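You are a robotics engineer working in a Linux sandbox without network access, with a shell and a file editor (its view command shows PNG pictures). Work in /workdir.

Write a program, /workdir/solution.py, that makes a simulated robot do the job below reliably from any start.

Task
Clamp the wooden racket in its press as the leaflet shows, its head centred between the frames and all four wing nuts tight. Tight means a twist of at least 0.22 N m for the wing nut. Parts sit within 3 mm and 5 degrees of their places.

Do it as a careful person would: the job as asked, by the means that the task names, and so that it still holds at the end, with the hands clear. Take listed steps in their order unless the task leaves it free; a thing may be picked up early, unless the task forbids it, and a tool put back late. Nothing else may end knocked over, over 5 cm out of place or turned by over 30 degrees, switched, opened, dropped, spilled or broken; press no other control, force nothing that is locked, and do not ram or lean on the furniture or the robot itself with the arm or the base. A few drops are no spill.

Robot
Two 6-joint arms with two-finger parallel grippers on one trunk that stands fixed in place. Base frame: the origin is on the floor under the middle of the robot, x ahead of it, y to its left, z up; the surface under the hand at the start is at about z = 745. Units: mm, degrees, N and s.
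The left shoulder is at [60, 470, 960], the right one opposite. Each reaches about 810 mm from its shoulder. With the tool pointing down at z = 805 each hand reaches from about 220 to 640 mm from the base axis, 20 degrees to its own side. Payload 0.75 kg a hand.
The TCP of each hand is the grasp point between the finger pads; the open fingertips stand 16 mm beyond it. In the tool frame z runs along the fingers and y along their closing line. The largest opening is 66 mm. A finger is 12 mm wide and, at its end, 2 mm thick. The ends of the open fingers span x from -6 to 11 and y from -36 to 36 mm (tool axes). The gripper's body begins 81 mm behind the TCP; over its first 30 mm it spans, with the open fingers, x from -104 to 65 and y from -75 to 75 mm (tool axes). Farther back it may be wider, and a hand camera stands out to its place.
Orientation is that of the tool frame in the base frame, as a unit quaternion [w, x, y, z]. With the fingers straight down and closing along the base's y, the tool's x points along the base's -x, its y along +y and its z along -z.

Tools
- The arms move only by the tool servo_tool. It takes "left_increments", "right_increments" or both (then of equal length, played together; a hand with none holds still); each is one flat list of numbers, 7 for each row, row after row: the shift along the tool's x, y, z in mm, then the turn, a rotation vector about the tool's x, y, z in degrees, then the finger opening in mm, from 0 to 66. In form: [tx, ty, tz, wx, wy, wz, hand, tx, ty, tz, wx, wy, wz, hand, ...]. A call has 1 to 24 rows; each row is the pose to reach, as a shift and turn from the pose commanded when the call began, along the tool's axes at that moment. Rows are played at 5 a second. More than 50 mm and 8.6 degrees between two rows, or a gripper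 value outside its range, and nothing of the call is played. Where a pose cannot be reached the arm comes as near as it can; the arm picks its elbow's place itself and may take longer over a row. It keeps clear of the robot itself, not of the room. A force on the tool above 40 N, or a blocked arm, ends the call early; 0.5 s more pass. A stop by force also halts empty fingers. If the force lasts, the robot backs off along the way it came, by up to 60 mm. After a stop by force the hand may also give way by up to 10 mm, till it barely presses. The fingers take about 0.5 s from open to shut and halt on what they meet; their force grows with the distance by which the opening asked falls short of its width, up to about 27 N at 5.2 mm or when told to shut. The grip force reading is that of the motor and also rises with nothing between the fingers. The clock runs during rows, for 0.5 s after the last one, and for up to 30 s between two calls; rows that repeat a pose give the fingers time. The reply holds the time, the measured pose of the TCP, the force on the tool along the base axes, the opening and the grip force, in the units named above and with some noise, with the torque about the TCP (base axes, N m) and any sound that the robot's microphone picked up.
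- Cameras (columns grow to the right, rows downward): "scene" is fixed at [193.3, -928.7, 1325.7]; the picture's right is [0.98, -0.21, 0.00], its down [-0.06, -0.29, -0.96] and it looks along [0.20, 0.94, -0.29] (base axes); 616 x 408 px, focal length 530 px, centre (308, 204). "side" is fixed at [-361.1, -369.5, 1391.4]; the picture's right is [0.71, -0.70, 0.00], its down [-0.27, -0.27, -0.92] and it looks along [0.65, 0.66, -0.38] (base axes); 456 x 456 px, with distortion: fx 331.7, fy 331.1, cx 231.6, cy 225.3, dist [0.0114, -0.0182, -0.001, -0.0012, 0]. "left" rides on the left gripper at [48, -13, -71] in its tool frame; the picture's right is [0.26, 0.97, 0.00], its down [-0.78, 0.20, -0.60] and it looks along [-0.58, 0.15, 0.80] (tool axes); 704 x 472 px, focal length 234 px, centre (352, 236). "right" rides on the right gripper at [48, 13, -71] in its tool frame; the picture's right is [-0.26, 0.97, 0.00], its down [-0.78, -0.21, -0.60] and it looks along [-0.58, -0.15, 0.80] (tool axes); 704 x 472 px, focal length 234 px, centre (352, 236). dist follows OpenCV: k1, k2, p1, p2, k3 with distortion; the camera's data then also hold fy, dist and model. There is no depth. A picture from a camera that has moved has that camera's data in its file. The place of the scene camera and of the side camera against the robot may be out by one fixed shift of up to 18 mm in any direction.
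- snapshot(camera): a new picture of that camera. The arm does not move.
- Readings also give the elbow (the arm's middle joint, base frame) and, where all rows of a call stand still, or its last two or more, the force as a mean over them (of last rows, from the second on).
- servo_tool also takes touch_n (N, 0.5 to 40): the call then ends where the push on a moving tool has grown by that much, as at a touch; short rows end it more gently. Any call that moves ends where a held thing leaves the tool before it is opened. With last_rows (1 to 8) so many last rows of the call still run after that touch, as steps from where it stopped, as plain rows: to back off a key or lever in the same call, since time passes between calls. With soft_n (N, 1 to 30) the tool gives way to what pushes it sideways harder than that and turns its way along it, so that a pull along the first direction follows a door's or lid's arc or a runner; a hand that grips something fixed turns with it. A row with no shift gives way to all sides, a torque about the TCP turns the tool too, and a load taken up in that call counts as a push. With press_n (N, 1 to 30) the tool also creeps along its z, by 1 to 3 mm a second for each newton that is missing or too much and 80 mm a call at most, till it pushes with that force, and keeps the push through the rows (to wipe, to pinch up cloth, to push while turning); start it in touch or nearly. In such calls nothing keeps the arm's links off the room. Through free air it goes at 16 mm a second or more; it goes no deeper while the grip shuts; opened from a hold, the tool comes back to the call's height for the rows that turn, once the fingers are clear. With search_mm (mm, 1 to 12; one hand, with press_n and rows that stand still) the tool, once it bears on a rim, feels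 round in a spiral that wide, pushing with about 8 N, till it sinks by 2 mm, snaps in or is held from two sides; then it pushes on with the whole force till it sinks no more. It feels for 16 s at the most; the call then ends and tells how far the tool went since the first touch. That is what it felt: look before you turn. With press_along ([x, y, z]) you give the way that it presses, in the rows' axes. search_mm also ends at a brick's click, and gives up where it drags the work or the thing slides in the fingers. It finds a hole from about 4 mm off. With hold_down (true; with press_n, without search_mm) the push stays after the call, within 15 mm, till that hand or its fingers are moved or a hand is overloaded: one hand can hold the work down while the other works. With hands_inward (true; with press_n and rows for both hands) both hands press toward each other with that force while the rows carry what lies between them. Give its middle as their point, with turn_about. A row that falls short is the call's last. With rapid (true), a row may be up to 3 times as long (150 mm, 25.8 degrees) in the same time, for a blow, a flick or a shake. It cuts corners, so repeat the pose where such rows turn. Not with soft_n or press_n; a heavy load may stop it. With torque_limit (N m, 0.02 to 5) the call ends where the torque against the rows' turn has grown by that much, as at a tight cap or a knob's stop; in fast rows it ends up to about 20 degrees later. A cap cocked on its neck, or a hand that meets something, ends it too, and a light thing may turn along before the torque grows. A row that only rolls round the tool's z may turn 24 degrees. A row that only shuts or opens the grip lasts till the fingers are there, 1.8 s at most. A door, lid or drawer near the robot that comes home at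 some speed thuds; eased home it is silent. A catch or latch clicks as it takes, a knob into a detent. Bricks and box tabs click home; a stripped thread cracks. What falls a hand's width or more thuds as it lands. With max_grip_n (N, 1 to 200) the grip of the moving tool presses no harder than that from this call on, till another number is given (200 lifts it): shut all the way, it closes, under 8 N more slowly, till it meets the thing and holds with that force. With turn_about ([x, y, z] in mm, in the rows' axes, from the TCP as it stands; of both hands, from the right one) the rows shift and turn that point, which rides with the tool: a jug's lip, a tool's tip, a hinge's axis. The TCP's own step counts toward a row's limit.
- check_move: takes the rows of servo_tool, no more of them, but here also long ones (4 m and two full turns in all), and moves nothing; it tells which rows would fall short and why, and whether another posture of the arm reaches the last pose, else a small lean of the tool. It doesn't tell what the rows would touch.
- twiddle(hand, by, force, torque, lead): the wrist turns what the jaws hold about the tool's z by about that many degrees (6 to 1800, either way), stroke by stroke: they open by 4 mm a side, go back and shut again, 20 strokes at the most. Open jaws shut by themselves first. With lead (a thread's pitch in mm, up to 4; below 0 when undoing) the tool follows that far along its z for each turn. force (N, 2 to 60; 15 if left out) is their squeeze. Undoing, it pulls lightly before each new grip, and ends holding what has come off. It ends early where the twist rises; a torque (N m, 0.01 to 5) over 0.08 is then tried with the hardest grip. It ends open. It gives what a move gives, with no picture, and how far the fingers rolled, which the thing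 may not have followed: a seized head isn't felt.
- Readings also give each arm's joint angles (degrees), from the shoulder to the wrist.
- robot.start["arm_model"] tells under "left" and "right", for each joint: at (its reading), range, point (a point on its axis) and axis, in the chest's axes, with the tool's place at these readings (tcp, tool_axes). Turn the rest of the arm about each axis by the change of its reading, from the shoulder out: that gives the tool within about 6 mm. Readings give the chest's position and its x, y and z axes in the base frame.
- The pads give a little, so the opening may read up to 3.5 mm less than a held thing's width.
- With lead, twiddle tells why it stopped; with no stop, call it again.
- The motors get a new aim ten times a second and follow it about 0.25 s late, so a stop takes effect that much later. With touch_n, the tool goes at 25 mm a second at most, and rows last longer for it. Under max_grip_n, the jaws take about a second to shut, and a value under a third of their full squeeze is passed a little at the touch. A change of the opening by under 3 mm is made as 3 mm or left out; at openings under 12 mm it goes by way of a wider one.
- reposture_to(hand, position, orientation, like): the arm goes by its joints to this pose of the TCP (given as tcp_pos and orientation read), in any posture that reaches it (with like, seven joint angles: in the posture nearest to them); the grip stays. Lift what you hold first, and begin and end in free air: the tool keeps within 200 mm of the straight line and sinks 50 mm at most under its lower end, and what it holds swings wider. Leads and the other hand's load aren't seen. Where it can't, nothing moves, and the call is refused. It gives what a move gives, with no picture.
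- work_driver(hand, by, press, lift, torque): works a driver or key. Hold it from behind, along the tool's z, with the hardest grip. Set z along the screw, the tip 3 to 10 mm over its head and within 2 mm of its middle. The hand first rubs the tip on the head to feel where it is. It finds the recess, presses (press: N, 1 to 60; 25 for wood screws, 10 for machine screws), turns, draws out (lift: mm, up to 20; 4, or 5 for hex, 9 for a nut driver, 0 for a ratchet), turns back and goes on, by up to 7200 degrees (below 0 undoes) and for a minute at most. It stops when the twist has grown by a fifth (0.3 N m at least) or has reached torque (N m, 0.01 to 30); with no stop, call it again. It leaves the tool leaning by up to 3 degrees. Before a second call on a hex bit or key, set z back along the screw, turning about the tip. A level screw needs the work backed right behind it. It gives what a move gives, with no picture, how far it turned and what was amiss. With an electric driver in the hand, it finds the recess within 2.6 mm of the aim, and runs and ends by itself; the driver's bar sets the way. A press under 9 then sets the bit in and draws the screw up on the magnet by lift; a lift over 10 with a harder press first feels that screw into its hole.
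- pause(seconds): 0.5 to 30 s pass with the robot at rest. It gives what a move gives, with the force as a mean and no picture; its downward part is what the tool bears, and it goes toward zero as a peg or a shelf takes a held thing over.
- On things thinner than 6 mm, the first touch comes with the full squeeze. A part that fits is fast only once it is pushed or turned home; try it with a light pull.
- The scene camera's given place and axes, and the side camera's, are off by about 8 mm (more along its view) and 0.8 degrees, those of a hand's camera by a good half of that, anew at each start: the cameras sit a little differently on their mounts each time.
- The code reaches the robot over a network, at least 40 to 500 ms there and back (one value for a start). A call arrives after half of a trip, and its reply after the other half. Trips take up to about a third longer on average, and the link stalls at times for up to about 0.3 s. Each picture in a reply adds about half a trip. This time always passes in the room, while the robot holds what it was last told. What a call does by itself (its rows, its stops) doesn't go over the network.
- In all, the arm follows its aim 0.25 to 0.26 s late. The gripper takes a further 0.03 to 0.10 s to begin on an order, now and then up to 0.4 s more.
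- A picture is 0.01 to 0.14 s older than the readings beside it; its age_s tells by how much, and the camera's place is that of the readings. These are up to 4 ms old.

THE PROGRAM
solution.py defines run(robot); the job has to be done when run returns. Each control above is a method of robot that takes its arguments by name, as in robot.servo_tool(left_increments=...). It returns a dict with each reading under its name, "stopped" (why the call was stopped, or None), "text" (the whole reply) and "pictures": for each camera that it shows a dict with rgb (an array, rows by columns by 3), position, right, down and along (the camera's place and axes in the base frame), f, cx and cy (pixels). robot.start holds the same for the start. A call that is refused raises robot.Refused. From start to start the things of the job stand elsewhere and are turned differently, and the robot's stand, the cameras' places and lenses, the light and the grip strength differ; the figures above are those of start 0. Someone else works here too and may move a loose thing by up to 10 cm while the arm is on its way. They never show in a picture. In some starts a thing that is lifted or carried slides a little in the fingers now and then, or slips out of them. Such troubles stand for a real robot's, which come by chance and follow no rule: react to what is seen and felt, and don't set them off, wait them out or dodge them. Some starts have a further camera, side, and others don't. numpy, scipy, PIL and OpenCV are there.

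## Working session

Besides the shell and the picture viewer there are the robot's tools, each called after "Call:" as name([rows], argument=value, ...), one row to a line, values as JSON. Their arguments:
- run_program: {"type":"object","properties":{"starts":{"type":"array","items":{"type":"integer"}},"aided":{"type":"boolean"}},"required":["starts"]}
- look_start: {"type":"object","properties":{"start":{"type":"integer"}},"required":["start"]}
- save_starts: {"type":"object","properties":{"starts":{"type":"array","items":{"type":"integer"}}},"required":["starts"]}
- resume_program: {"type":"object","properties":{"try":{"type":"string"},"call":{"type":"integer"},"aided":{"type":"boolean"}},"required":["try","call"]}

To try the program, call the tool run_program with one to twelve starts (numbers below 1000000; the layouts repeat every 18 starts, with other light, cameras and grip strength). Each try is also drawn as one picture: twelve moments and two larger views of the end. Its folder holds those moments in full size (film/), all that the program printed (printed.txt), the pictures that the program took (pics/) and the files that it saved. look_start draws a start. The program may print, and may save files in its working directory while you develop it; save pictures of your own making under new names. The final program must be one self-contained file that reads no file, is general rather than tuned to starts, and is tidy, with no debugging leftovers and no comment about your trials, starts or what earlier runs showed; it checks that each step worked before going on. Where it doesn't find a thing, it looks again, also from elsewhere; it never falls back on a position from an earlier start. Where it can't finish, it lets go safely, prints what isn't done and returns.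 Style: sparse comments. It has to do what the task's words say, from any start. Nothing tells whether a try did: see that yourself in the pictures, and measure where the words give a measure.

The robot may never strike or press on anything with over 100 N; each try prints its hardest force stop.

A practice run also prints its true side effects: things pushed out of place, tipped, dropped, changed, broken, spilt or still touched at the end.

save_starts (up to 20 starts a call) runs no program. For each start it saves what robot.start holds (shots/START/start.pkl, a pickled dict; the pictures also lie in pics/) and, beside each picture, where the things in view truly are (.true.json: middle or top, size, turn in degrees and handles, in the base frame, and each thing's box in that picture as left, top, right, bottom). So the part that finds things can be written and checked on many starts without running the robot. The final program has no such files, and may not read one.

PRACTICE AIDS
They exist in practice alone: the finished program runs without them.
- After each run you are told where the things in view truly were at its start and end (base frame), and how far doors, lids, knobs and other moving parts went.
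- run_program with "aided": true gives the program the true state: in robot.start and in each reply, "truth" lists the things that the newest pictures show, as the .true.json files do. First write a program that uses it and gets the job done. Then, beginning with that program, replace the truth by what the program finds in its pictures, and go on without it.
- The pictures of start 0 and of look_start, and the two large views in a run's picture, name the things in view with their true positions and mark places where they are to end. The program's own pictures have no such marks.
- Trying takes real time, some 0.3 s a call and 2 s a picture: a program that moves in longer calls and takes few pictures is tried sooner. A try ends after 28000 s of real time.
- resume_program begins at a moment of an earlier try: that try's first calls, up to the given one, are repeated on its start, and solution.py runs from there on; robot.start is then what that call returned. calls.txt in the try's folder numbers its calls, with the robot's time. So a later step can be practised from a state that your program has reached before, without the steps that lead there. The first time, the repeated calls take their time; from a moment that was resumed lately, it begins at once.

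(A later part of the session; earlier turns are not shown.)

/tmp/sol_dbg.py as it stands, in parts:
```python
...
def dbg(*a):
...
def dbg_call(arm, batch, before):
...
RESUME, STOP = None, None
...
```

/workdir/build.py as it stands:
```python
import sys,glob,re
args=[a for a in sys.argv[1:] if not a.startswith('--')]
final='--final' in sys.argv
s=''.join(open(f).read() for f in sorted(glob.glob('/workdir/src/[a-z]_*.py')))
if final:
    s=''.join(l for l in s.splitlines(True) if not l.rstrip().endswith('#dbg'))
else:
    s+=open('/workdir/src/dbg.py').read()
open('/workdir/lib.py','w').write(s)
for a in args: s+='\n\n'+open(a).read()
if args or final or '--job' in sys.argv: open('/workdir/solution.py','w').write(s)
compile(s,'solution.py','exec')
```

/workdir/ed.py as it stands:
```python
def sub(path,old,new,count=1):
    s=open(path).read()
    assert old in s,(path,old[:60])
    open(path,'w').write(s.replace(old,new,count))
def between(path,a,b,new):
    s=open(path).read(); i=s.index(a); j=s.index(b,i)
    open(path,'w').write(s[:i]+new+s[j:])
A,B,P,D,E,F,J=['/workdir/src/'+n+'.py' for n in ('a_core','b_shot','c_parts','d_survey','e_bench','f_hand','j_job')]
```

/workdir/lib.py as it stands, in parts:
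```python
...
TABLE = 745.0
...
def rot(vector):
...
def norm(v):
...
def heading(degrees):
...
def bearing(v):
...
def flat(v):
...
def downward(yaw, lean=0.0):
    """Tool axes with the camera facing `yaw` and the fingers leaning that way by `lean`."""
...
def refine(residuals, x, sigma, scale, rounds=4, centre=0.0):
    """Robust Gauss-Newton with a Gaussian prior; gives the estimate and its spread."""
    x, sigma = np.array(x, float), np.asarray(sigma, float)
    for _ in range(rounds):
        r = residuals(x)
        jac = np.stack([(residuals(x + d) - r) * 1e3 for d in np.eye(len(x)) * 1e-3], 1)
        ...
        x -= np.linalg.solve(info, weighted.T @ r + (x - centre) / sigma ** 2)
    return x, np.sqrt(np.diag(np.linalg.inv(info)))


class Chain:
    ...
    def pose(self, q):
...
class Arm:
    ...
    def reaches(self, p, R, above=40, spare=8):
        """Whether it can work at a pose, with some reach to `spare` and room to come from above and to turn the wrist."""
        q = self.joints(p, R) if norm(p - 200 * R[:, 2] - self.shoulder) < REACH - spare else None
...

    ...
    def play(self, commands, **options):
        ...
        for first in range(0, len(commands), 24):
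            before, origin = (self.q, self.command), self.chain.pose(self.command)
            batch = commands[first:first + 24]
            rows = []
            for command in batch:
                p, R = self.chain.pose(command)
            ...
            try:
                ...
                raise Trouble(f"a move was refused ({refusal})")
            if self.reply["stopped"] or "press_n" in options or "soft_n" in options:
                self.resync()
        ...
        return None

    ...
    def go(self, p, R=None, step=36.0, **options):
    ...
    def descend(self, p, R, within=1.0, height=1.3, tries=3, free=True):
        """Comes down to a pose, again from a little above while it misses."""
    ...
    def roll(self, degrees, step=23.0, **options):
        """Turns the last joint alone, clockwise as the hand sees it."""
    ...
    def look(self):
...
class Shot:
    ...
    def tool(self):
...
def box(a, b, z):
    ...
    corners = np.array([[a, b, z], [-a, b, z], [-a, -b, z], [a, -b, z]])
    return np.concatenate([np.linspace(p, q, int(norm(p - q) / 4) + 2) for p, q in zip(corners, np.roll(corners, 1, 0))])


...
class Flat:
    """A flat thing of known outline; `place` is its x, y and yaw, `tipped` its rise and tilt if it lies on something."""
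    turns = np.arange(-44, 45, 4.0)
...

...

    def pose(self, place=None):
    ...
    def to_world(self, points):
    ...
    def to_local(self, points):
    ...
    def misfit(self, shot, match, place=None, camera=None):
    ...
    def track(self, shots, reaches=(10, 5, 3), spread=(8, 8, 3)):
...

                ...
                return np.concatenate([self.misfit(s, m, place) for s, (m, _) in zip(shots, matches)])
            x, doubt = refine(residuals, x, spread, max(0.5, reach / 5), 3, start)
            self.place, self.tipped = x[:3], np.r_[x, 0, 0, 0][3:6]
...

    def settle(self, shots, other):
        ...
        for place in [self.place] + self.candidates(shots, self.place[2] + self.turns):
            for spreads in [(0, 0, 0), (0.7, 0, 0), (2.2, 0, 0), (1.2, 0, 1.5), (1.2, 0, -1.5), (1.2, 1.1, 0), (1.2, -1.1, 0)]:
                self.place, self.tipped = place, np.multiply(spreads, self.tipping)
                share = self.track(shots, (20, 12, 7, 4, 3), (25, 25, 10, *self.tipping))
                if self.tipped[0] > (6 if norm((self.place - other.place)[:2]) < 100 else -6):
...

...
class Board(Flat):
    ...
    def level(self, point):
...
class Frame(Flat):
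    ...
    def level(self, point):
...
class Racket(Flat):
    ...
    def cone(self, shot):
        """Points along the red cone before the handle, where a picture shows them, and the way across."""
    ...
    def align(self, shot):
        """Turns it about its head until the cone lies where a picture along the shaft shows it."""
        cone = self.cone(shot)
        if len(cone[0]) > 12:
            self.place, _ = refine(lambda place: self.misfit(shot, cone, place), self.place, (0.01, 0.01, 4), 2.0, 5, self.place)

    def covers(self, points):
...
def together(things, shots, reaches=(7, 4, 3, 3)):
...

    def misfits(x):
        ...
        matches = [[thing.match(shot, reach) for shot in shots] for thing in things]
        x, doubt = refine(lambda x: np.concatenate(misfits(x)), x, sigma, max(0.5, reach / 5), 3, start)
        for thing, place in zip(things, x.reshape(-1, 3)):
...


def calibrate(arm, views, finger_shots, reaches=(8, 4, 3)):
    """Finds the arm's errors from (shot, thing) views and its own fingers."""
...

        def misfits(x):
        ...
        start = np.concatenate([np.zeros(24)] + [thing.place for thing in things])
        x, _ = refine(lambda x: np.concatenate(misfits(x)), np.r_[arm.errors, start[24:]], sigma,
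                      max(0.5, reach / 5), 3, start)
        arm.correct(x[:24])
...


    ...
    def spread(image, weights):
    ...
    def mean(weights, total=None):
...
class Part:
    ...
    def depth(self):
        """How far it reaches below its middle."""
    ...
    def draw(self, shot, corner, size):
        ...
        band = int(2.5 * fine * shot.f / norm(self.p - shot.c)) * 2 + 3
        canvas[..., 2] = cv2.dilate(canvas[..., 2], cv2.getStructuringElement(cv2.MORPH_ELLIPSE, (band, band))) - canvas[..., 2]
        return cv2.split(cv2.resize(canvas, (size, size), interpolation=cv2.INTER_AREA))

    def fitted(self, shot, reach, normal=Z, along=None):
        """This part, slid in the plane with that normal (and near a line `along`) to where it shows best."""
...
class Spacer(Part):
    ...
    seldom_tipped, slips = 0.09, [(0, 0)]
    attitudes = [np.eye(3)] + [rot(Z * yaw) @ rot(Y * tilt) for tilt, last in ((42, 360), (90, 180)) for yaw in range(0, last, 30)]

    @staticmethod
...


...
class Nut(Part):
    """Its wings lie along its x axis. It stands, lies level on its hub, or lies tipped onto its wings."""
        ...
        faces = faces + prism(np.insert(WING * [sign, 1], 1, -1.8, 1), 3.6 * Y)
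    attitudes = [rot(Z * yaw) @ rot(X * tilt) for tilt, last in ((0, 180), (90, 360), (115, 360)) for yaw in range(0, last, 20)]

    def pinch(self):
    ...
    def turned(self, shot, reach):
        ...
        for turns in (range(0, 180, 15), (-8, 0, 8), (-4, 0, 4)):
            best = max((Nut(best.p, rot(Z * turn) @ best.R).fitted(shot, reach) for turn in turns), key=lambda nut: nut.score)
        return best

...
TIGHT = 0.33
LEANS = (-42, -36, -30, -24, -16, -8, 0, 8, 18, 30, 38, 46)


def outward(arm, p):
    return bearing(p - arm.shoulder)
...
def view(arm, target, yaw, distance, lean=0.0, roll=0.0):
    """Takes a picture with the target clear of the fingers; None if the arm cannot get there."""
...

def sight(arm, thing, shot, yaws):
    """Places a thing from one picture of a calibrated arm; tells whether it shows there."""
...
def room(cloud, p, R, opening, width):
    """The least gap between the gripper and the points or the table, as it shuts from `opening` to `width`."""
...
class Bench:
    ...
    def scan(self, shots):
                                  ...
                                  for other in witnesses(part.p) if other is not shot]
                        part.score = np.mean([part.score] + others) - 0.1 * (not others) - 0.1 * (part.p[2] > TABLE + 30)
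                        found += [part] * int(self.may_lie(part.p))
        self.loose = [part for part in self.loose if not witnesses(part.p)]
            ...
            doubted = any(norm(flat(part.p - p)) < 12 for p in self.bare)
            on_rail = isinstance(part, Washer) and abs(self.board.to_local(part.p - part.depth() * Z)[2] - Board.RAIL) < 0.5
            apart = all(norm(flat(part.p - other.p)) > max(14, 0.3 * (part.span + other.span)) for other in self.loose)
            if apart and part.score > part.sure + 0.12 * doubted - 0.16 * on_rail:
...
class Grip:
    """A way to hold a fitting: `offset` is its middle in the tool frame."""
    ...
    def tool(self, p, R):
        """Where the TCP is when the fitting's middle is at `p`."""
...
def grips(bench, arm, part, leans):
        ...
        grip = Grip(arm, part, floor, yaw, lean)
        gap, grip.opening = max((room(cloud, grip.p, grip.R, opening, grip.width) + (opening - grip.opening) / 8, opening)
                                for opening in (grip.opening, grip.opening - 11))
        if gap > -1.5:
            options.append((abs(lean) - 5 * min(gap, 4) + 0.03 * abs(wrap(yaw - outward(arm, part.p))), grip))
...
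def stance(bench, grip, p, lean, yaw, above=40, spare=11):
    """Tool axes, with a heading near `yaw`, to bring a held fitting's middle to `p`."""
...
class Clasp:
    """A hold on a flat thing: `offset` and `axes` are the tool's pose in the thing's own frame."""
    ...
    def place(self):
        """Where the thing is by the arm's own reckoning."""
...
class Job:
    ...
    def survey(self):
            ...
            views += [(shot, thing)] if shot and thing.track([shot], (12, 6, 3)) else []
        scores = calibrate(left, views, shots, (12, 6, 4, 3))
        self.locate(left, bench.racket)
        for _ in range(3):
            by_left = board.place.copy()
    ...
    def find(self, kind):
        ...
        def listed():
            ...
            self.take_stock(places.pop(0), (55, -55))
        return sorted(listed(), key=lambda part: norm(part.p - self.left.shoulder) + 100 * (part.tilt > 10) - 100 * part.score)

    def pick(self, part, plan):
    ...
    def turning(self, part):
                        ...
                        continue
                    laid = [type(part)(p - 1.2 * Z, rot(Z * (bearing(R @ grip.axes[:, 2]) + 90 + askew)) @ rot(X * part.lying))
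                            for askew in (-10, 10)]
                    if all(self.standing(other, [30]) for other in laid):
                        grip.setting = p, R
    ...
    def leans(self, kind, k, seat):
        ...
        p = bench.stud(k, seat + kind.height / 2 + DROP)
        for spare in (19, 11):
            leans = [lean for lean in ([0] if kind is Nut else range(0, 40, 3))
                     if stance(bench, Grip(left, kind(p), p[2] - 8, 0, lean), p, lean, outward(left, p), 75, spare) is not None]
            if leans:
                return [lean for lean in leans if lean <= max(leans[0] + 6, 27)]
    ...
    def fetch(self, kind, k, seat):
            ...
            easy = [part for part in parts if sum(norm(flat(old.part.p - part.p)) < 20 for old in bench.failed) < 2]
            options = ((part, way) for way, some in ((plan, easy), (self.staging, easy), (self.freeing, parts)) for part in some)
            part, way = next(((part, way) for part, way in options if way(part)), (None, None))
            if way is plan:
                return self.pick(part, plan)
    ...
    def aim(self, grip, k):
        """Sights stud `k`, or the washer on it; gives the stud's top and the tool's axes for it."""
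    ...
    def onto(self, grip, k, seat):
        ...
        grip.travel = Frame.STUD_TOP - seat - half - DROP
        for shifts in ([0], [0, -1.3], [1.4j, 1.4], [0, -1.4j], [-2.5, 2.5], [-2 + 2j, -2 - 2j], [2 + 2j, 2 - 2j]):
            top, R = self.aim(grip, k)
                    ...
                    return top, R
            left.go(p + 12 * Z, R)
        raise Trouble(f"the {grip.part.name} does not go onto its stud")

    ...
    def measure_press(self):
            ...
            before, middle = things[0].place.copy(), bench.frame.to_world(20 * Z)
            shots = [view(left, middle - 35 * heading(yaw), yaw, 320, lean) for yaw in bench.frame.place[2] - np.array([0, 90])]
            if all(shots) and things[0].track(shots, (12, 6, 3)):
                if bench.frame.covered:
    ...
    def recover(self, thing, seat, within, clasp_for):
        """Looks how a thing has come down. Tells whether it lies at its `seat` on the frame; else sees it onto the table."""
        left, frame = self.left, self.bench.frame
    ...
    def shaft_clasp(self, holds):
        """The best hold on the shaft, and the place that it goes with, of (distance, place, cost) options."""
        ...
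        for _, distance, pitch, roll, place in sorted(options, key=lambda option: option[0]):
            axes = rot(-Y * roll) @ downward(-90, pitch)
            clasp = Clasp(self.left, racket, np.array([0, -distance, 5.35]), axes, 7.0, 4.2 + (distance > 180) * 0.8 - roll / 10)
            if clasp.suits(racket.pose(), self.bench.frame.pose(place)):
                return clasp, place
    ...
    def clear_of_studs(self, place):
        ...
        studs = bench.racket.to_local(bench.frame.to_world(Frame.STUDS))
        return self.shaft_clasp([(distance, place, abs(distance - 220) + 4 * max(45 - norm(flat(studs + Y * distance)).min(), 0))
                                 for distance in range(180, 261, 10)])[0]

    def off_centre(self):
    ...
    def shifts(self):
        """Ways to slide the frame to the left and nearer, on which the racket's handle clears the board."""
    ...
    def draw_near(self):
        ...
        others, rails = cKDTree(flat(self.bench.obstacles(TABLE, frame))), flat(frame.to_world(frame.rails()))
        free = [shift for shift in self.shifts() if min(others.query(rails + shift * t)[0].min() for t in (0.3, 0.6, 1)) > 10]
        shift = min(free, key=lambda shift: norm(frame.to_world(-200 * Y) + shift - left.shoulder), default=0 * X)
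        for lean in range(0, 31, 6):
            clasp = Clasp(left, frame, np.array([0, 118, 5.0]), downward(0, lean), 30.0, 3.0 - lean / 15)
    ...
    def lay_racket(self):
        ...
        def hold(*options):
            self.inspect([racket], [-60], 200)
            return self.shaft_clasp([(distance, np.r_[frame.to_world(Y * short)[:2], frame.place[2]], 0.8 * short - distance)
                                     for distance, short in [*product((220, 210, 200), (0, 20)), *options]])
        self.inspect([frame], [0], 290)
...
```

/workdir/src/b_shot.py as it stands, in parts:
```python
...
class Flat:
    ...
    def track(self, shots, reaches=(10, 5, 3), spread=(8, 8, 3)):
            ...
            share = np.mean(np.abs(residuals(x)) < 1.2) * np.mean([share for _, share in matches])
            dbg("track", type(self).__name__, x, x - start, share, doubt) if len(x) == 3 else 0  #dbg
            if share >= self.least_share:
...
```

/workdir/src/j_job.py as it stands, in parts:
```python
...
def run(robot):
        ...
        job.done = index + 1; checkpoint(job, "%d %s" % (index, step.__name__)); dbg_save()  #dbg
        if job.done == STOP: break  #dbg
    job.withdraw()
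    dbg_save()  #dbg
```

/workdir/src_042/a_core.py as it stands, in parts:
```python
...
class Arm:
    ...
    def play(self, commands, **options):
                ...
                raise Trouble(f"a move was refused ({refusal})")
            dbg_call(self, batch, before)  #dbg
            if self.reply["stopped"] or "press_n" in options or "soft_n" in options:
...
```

```bash
cd /workdir && cat > e17.py <<'E'
from ed import *
# refine gives the estimate only
sub(A,'''"""Robust Gauss-Newton with a Gaussian prior; gives the estimate and its spread."""''','''"""Robust Gauss-Newton with a Gaussian prior."""''')
sub(A,"    return x, np.sqrt(np.diag(np.linalg.inv(info)))\n","    return x\n")
sub(B,"x, doubt = refine(residuals,","x = refine(residuals,")
sub(B,"x, x - start, share, doubt) if","x, x - start, share) if")
sub(B,"x, doubt = refine(lambda x: np.concatenate(misfits(x)), x, sigma","x = refine(lambda x: np.concatenate(misfits(x)), x, sigma")
sub(B,'''        x, _ = refine(lambda x: np.concatenate(misfits(x)), np.r_[arm.errors, start[24:]], sigma,
                      max(0.5, reach / 5), 3, start)''','''        x = refine(lambda x: np.concatenate(misfits(x)), np.r_[arm.errors, start[24:]], sigma,
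                   max(0.5, reach / 5), 3, start)''')
sub(B,'''        cone = self.cone(shot)
        if len(cone[0]) > 12:
            self.place, _ = refine(lambda place: self.misfit(shot, cone, place), self.place, (0.01, 0.01, 4), 2.0, 5, self.place)
''','''        cone, start = self.cone(shot), self.place
        if len(cone[0]) > 12:
            self.place = refine(lambda place: self.misfit(shot, cone, place), start, (0.01, 0.01, 4), 2.0, 5, start)
''')
sub(A,'''            before, origin = (self.q, self.command), self.chain.pose(self.command)
            batch = commands[first:first + 24]
            rows = []
''','''            origin, batch, rows = self.chain.pose(self.command), commands[first:first + 24], []
''')
sub(A,"dbg_call(self, batch, before)","dbg_call(self, batch, None)")
sub(A,'''            if self.reply["stopped"] or "press_n" in options or "soft_n" in options:''','''            if self.reply["stopped"]:''')
sub(A,'''"""Whether it can work at a pose, with some reach to `spare` and room to come from above and to turn the wrist."""''',
 '''"""Whether it can work at a pose, with reach to `spare`, and room to come from above and turn the wrist."""''')
sub(D,"def sight(arm, thing, shot, yaws):","def sight(thing, shot, yaws):")
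sub(J,"sight(arm, thing, shot, yaws)","sight(thing, shot, yaws)")
sub(J,'''        scores = calibrate(left, views, shots, (12, 6, 4, 3))
        dbg("left", left.errors, np.array(scores))  #dbg
''','''        calibrate(left, views, shots, (12, 6, 4, 3))
        dbg("left", left.errors)  #dbg
''')
between(J,"        for shifts in ([0], [0, -1.3]","            left.go(p + 12 * Z, R)\n        raise",'''        for shifts in SEARCH:
            top, R = self.aim(grip, k)
            for ahead, aside in shifts:
                p = grip.tool(top + Z * half, R) + rot(Z * bearing(-R[:, 0])) @ [ahead - grip.lean / 55, aside, 0]
                left.descend(p + 3 * Z, R, 0.6, 2.0, 5)
                miss = left.p - p  #dbg
                left.go(p - 7 * Z, R, 2.5, free=False)
                left.look()  #dbg
                dbg("onto", grip.part.name, k, (ahead, aside), miss @ rot(Z * bearing(-R[:, 0])), (left.p - p) @ rot(Z * bearing(-R[:, 0])))  #dbg
                if left.p[2] < p[2] - 3.6 and norm(flat(left.p - p)) < 2.4:
                    return top, R
''')
sub(D,"LEANS = (-42, -36, -30, -24, -16, -8, 0, 8, 18, 30, 38, 46)\n","""LEANS = (-42, -36, -30, -24, -16, -8, 0, 8, 18, 30, 38, 46)
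SEARCH = ([(0, 0)], [(0, 0), (-1.3, 0)], [(0, 1.4), (1.4, 0)], [(0, 0), (0, -1.4)],
          [(-2.5, 0), (2.5, 0)], [(-2, 2), (-2, -2)], [(2, 2), (2, -2)])
""")
sub(B,'''    return np.concatenate([np.linspace(p, q, int(norm(p - q) / 4) + 2) for p, q in zip(corners, np.roll(corners, 1, 0))])
''','''    sides = zip(corners, np.roll(corners, 1, 0))
    return np.concatenate([np.linspace(p, q, int(norm(p - q) / 4) + 2) for p, q in sides])
''')
sub(B,'''"""A flat thing of known outline; `place` is its x, y and yaw, `tipped` its rise and tilt if it lies on something."""''',
 '''"""A flat thing of known outline; `place` is its x, y and yaw, `tipped` its rise and tilt off the level."""''')
sub(B,'''            for spreads in [(0, 0, 0), (0.7, 0, 0), (2.2, 0, 0), (1.2, 0, 1.5), (1.2, 0, -1.5), (1.2, 1.1, 0), (1.2, -1.1, 0)]:
''','''            for spreads in [(0, 0, 0), (0.7, 0, 0), (2.2, 0, 0),
                            (1.2, 0, 1.5), (1.2, 0, -1.5), (1.2, 1.1, 0), (1.2, -1.1, 0)]:
''')
sub(P,'''        canvas[..., 2] = cv2.dilate(canvas[..., 2], cv2.getStructuringElement(cv2.MORPH_ELLIPSE, (band, band))) - canvas[..., 2]
''','''        widened = cv2.dilate(canvas[..., 2], cv2.getStructuringElement(cv2.MORPH_ELLIPSE, (band, band)))
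        canvas[..., 2] = widened - canvas[..., 2]
''')
sub(P,'''[rot(Z * yaw) @ rot(Y * tilt) for tilt, last in ((42, 360), (90, 180)) for yaw in range(0, last, 30)]''',
'''[rot(Z * yaw) @ rot(Y * tilt)
                               for tilt, last in ((42, 360), (90, 180)) for yaw in range(0, last, 30)]''')
sub(P,'''[rot(Z * yaw) @ rot(X * tilt) for tilt, last in ((0, 180), (90, 360), (115, 360)) for yaw in range(0, last, 20)]''',
'''[rot(Z * yaw) @ rot(X * tilt)
                 for tilt, last in ((0, 180), (90, 360), (115, 360)) for yaw in range(0, last, 20)]''')
sub(P,'''            best = max((Nut(best.p, rot(Z * turn) @ best.R).fitted(shot, reach) for turn in turns), key=lambda nut: nut.score)
''','''            fits = [Nut(best.p, rot(Z * turn) @ best.R).fitted(shot, reach) for turn in turns]
            best = max(fits, key=lambda nut: nut.score)
''')
sub(E,'''                        part.score = np.mean([part.score] + others) - 0.1 * (not others) - 0.1 * (part.p[2] > TABLE + 30)
''','''                        high = part.p[2] > TABLE + 30
                        part.score = np.mean([part.score] + others) - 0.1 * (not others) - 0.1 * high
''')
sub(E,'''            on_rail = isinstance(part, Washer) and abs(self.board.to_local(part.p - part.depth() * Z)[2] - Board.RAIL) < 0.5
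''','''            on_rail = isinstance(part, Washer) and abs(part.p[2] - part.depth() - TABLE - Board.RAIL) < 0.5
''')
sub(F,'''        gap, grip.opening = max((room(cloud, grip.p, grip.R, opening, grip.width) + (opening - grip.opening) / 8, opening)
                                for opening in (grip.opening, grip.opening - 11))
''','''        wide = grip.opening
        gap, grip.opening = max((room(cloud, grip.p, grip.R, opening, grip.width) + (opening - wide) / 8, opening)
                                for opening in (wide, wide - 11))
''')
sub(J,'''        return sorted(listed(), key=lambda part: norm(part.p - self.left.shoulder) + 100 * (part.tilt > 10) - 100 * part.score)
''','''        shoulder = self.left.shoulder
        return sorted(listed(), key=lambda part: norm(part.p - shoulder) + 100 * (part.tilt > 10) - 100 * part.score)
''')
sub(J,'''                    laid = [type(part)(p - 1.2 * Z, rot(Z * (bearing(R @ grip.axes[:, 2]) + 90 + askew)) @ rot(X * part.lying))
                            for askew in (-10, 10)]
''','''                    yaw = bearing(R @ grip.axes[:, 2]) + 90
                    laid = [type(part)(p - 1.2 * Z, rot(Z * (yaw + off)) @ rot(X * part.lying)) for off in (-10, 10)]
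''')
sub(J,'''        for spare in (19, 11):
            leans = [lean for lean in ([0] if kind is Nut else range(0, 40, 3))
                     if stance(bench, Grip(left, kind(p), p[2] - 8, 0, lean), p, lean, outward(left, p), 75, spare) is not None]
''','''        holds = [Grip(left, kind(p), p[2] - 8, 0, lean) for lean in ([0] if kind is Nut else range(0, 40, 3))]
        for spare in (19, 11):
            leans = [grip.lean for grip in holds
                     if stance(bench, grip, p, grip.lean, outward(left, p), 75, spare) is not None]
''')
sub(J,'''            options = ((part, way) for way, some in ((plan, easy), (self.staging, easy), (self.freeing, parts)) for part in some)
            part, way = next(((part, way) for part, way in options if way(part)), (None, None))
''','''            options = ((plan, easy), (self.staging, easy), (self.freeing, parts))
            part, way = next(((part, way) for way, some in options for part in some if way(part)), (None, None))
''')
sub(J,'''            shots = [view(left, middle - 35 * heading(yaw), yaw, 320, lean) for yaw in bench.frame.place[2] - np.array([0, 90])]
''','''            yaws = bench.frame.place[2], bench.frame.place[2] - 90
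            shots = [view(left, middle - 35 * heading(yaw), yaw, 320, lean) for yaw in yaws]
''')
sub(J,'''"""Looks how a thing has come down. Tells whether it lies at its `seat` on the frame; else sees it onto the table."""''',
'''"""Tells whether a thing has come down at its `seat` on the frame; if not, sees it back onto the table."""''')
sub(J,'''            axes = rot(-Y * roll) @ downward(-90, pitch)
            clasp = Clasp(self.left, racket, np.array([0, -distance, 5.35]), axes, 7.0, 4.2 + (distance > 180) * 0.8 - roll / 10)
''','''            axes, bite = rot(-Y * roll) @ downward(-90, pitch), 4.2 + (distance > 180) * 0.8 - roll / 10
            clasp = Clasp(self.left, racket, np.array([0, -distance, 5.35]), axes, 7.0, bite)
''')
sub(J,'''        return self.shaft_clasp([(distance, place, abs(distance - 220) + 4 * max(45 - norm(flat(studs + Y * distance)).min(), 0))
                                 for distance in range(180, 261, 10)])[0]
''','''        gaps = {distance: norm(flat(studs + Y * distance)).min() for distance in range(180, 261, 10)}
        return self.shaft_clasp([(distance, place, abs(distance - 220) + 4 * max(45 - gap, 0))
                                 for distance, gap in gaps.items()])[0]
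''')
sub(J,'''        free = [shift for shift in self.shifts() if min(others.query(rails + shift * t)[0].min() for t in (0.3, 0.6, 1)) > 10]
''','''        free = [shift for shift in self.shifts()
                if min(others.query(rails + shift * t)[0].min() for t in (0.3, 0.6, 1)) > 10]
''')
sub(J,'''            return self.shaft_clasp([(distance, np.r_[frame.to_world(Y * short)[:2], frame.place[2]], 0.8 * short - distance)
''','''            return self.shaft_clasp([(distance, frame.place + short * frame.pose()[1][:, 1], 0.8 * short - distance)
''')
E
python3 e17.py; python3 build.py --final; python3 lint.py; grep -n "refine(" src/*.py; grep -n "press_n\|soft_n" src/*.py
```

```text
local rim_edge 460 {'outside'}
local confirmed 565 {'shot'}
local outline 612 {'eye'}
local check 1397 {'shot'}
def run
attrs set()
src/a_core.py:65:def refine(residuals, x, sigma, scale, rounds=4, centre=0.0):
src/b_shot.py:202:            x = refine(residuals, x, spread, max(0.5, reach / 5), 3, start)
src/b_shot.py:449:            self.place = refine(lambda place: self.misfit(shot, cone, place), start, (0.01, 0.01, 4), 2.0, 5, start)
src/b_shot.py:484:        x = refine(lambda x: np.concatenate(misfits(x)), x, sigma, max(0.5, reach / 5), 3, start)
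src/b_shot.py:517:        x = refine(lambda x: np.concatenate(misfits(x)), np.r_[arm.errors, start[24:]], sigma,
```

```bash
cd /workdir && cat > e18.py <<'E'
from ed import *
sub(J,'''        if job.done == STOP: break  #dbg
''','''        if job.done == STOP: break  #dbg
    else:
        print("The racket is clamped in its press.")
''')
E
python3 e18.py; python3 build.py --job; cp -r src src_046
```

```text
(no output)
```

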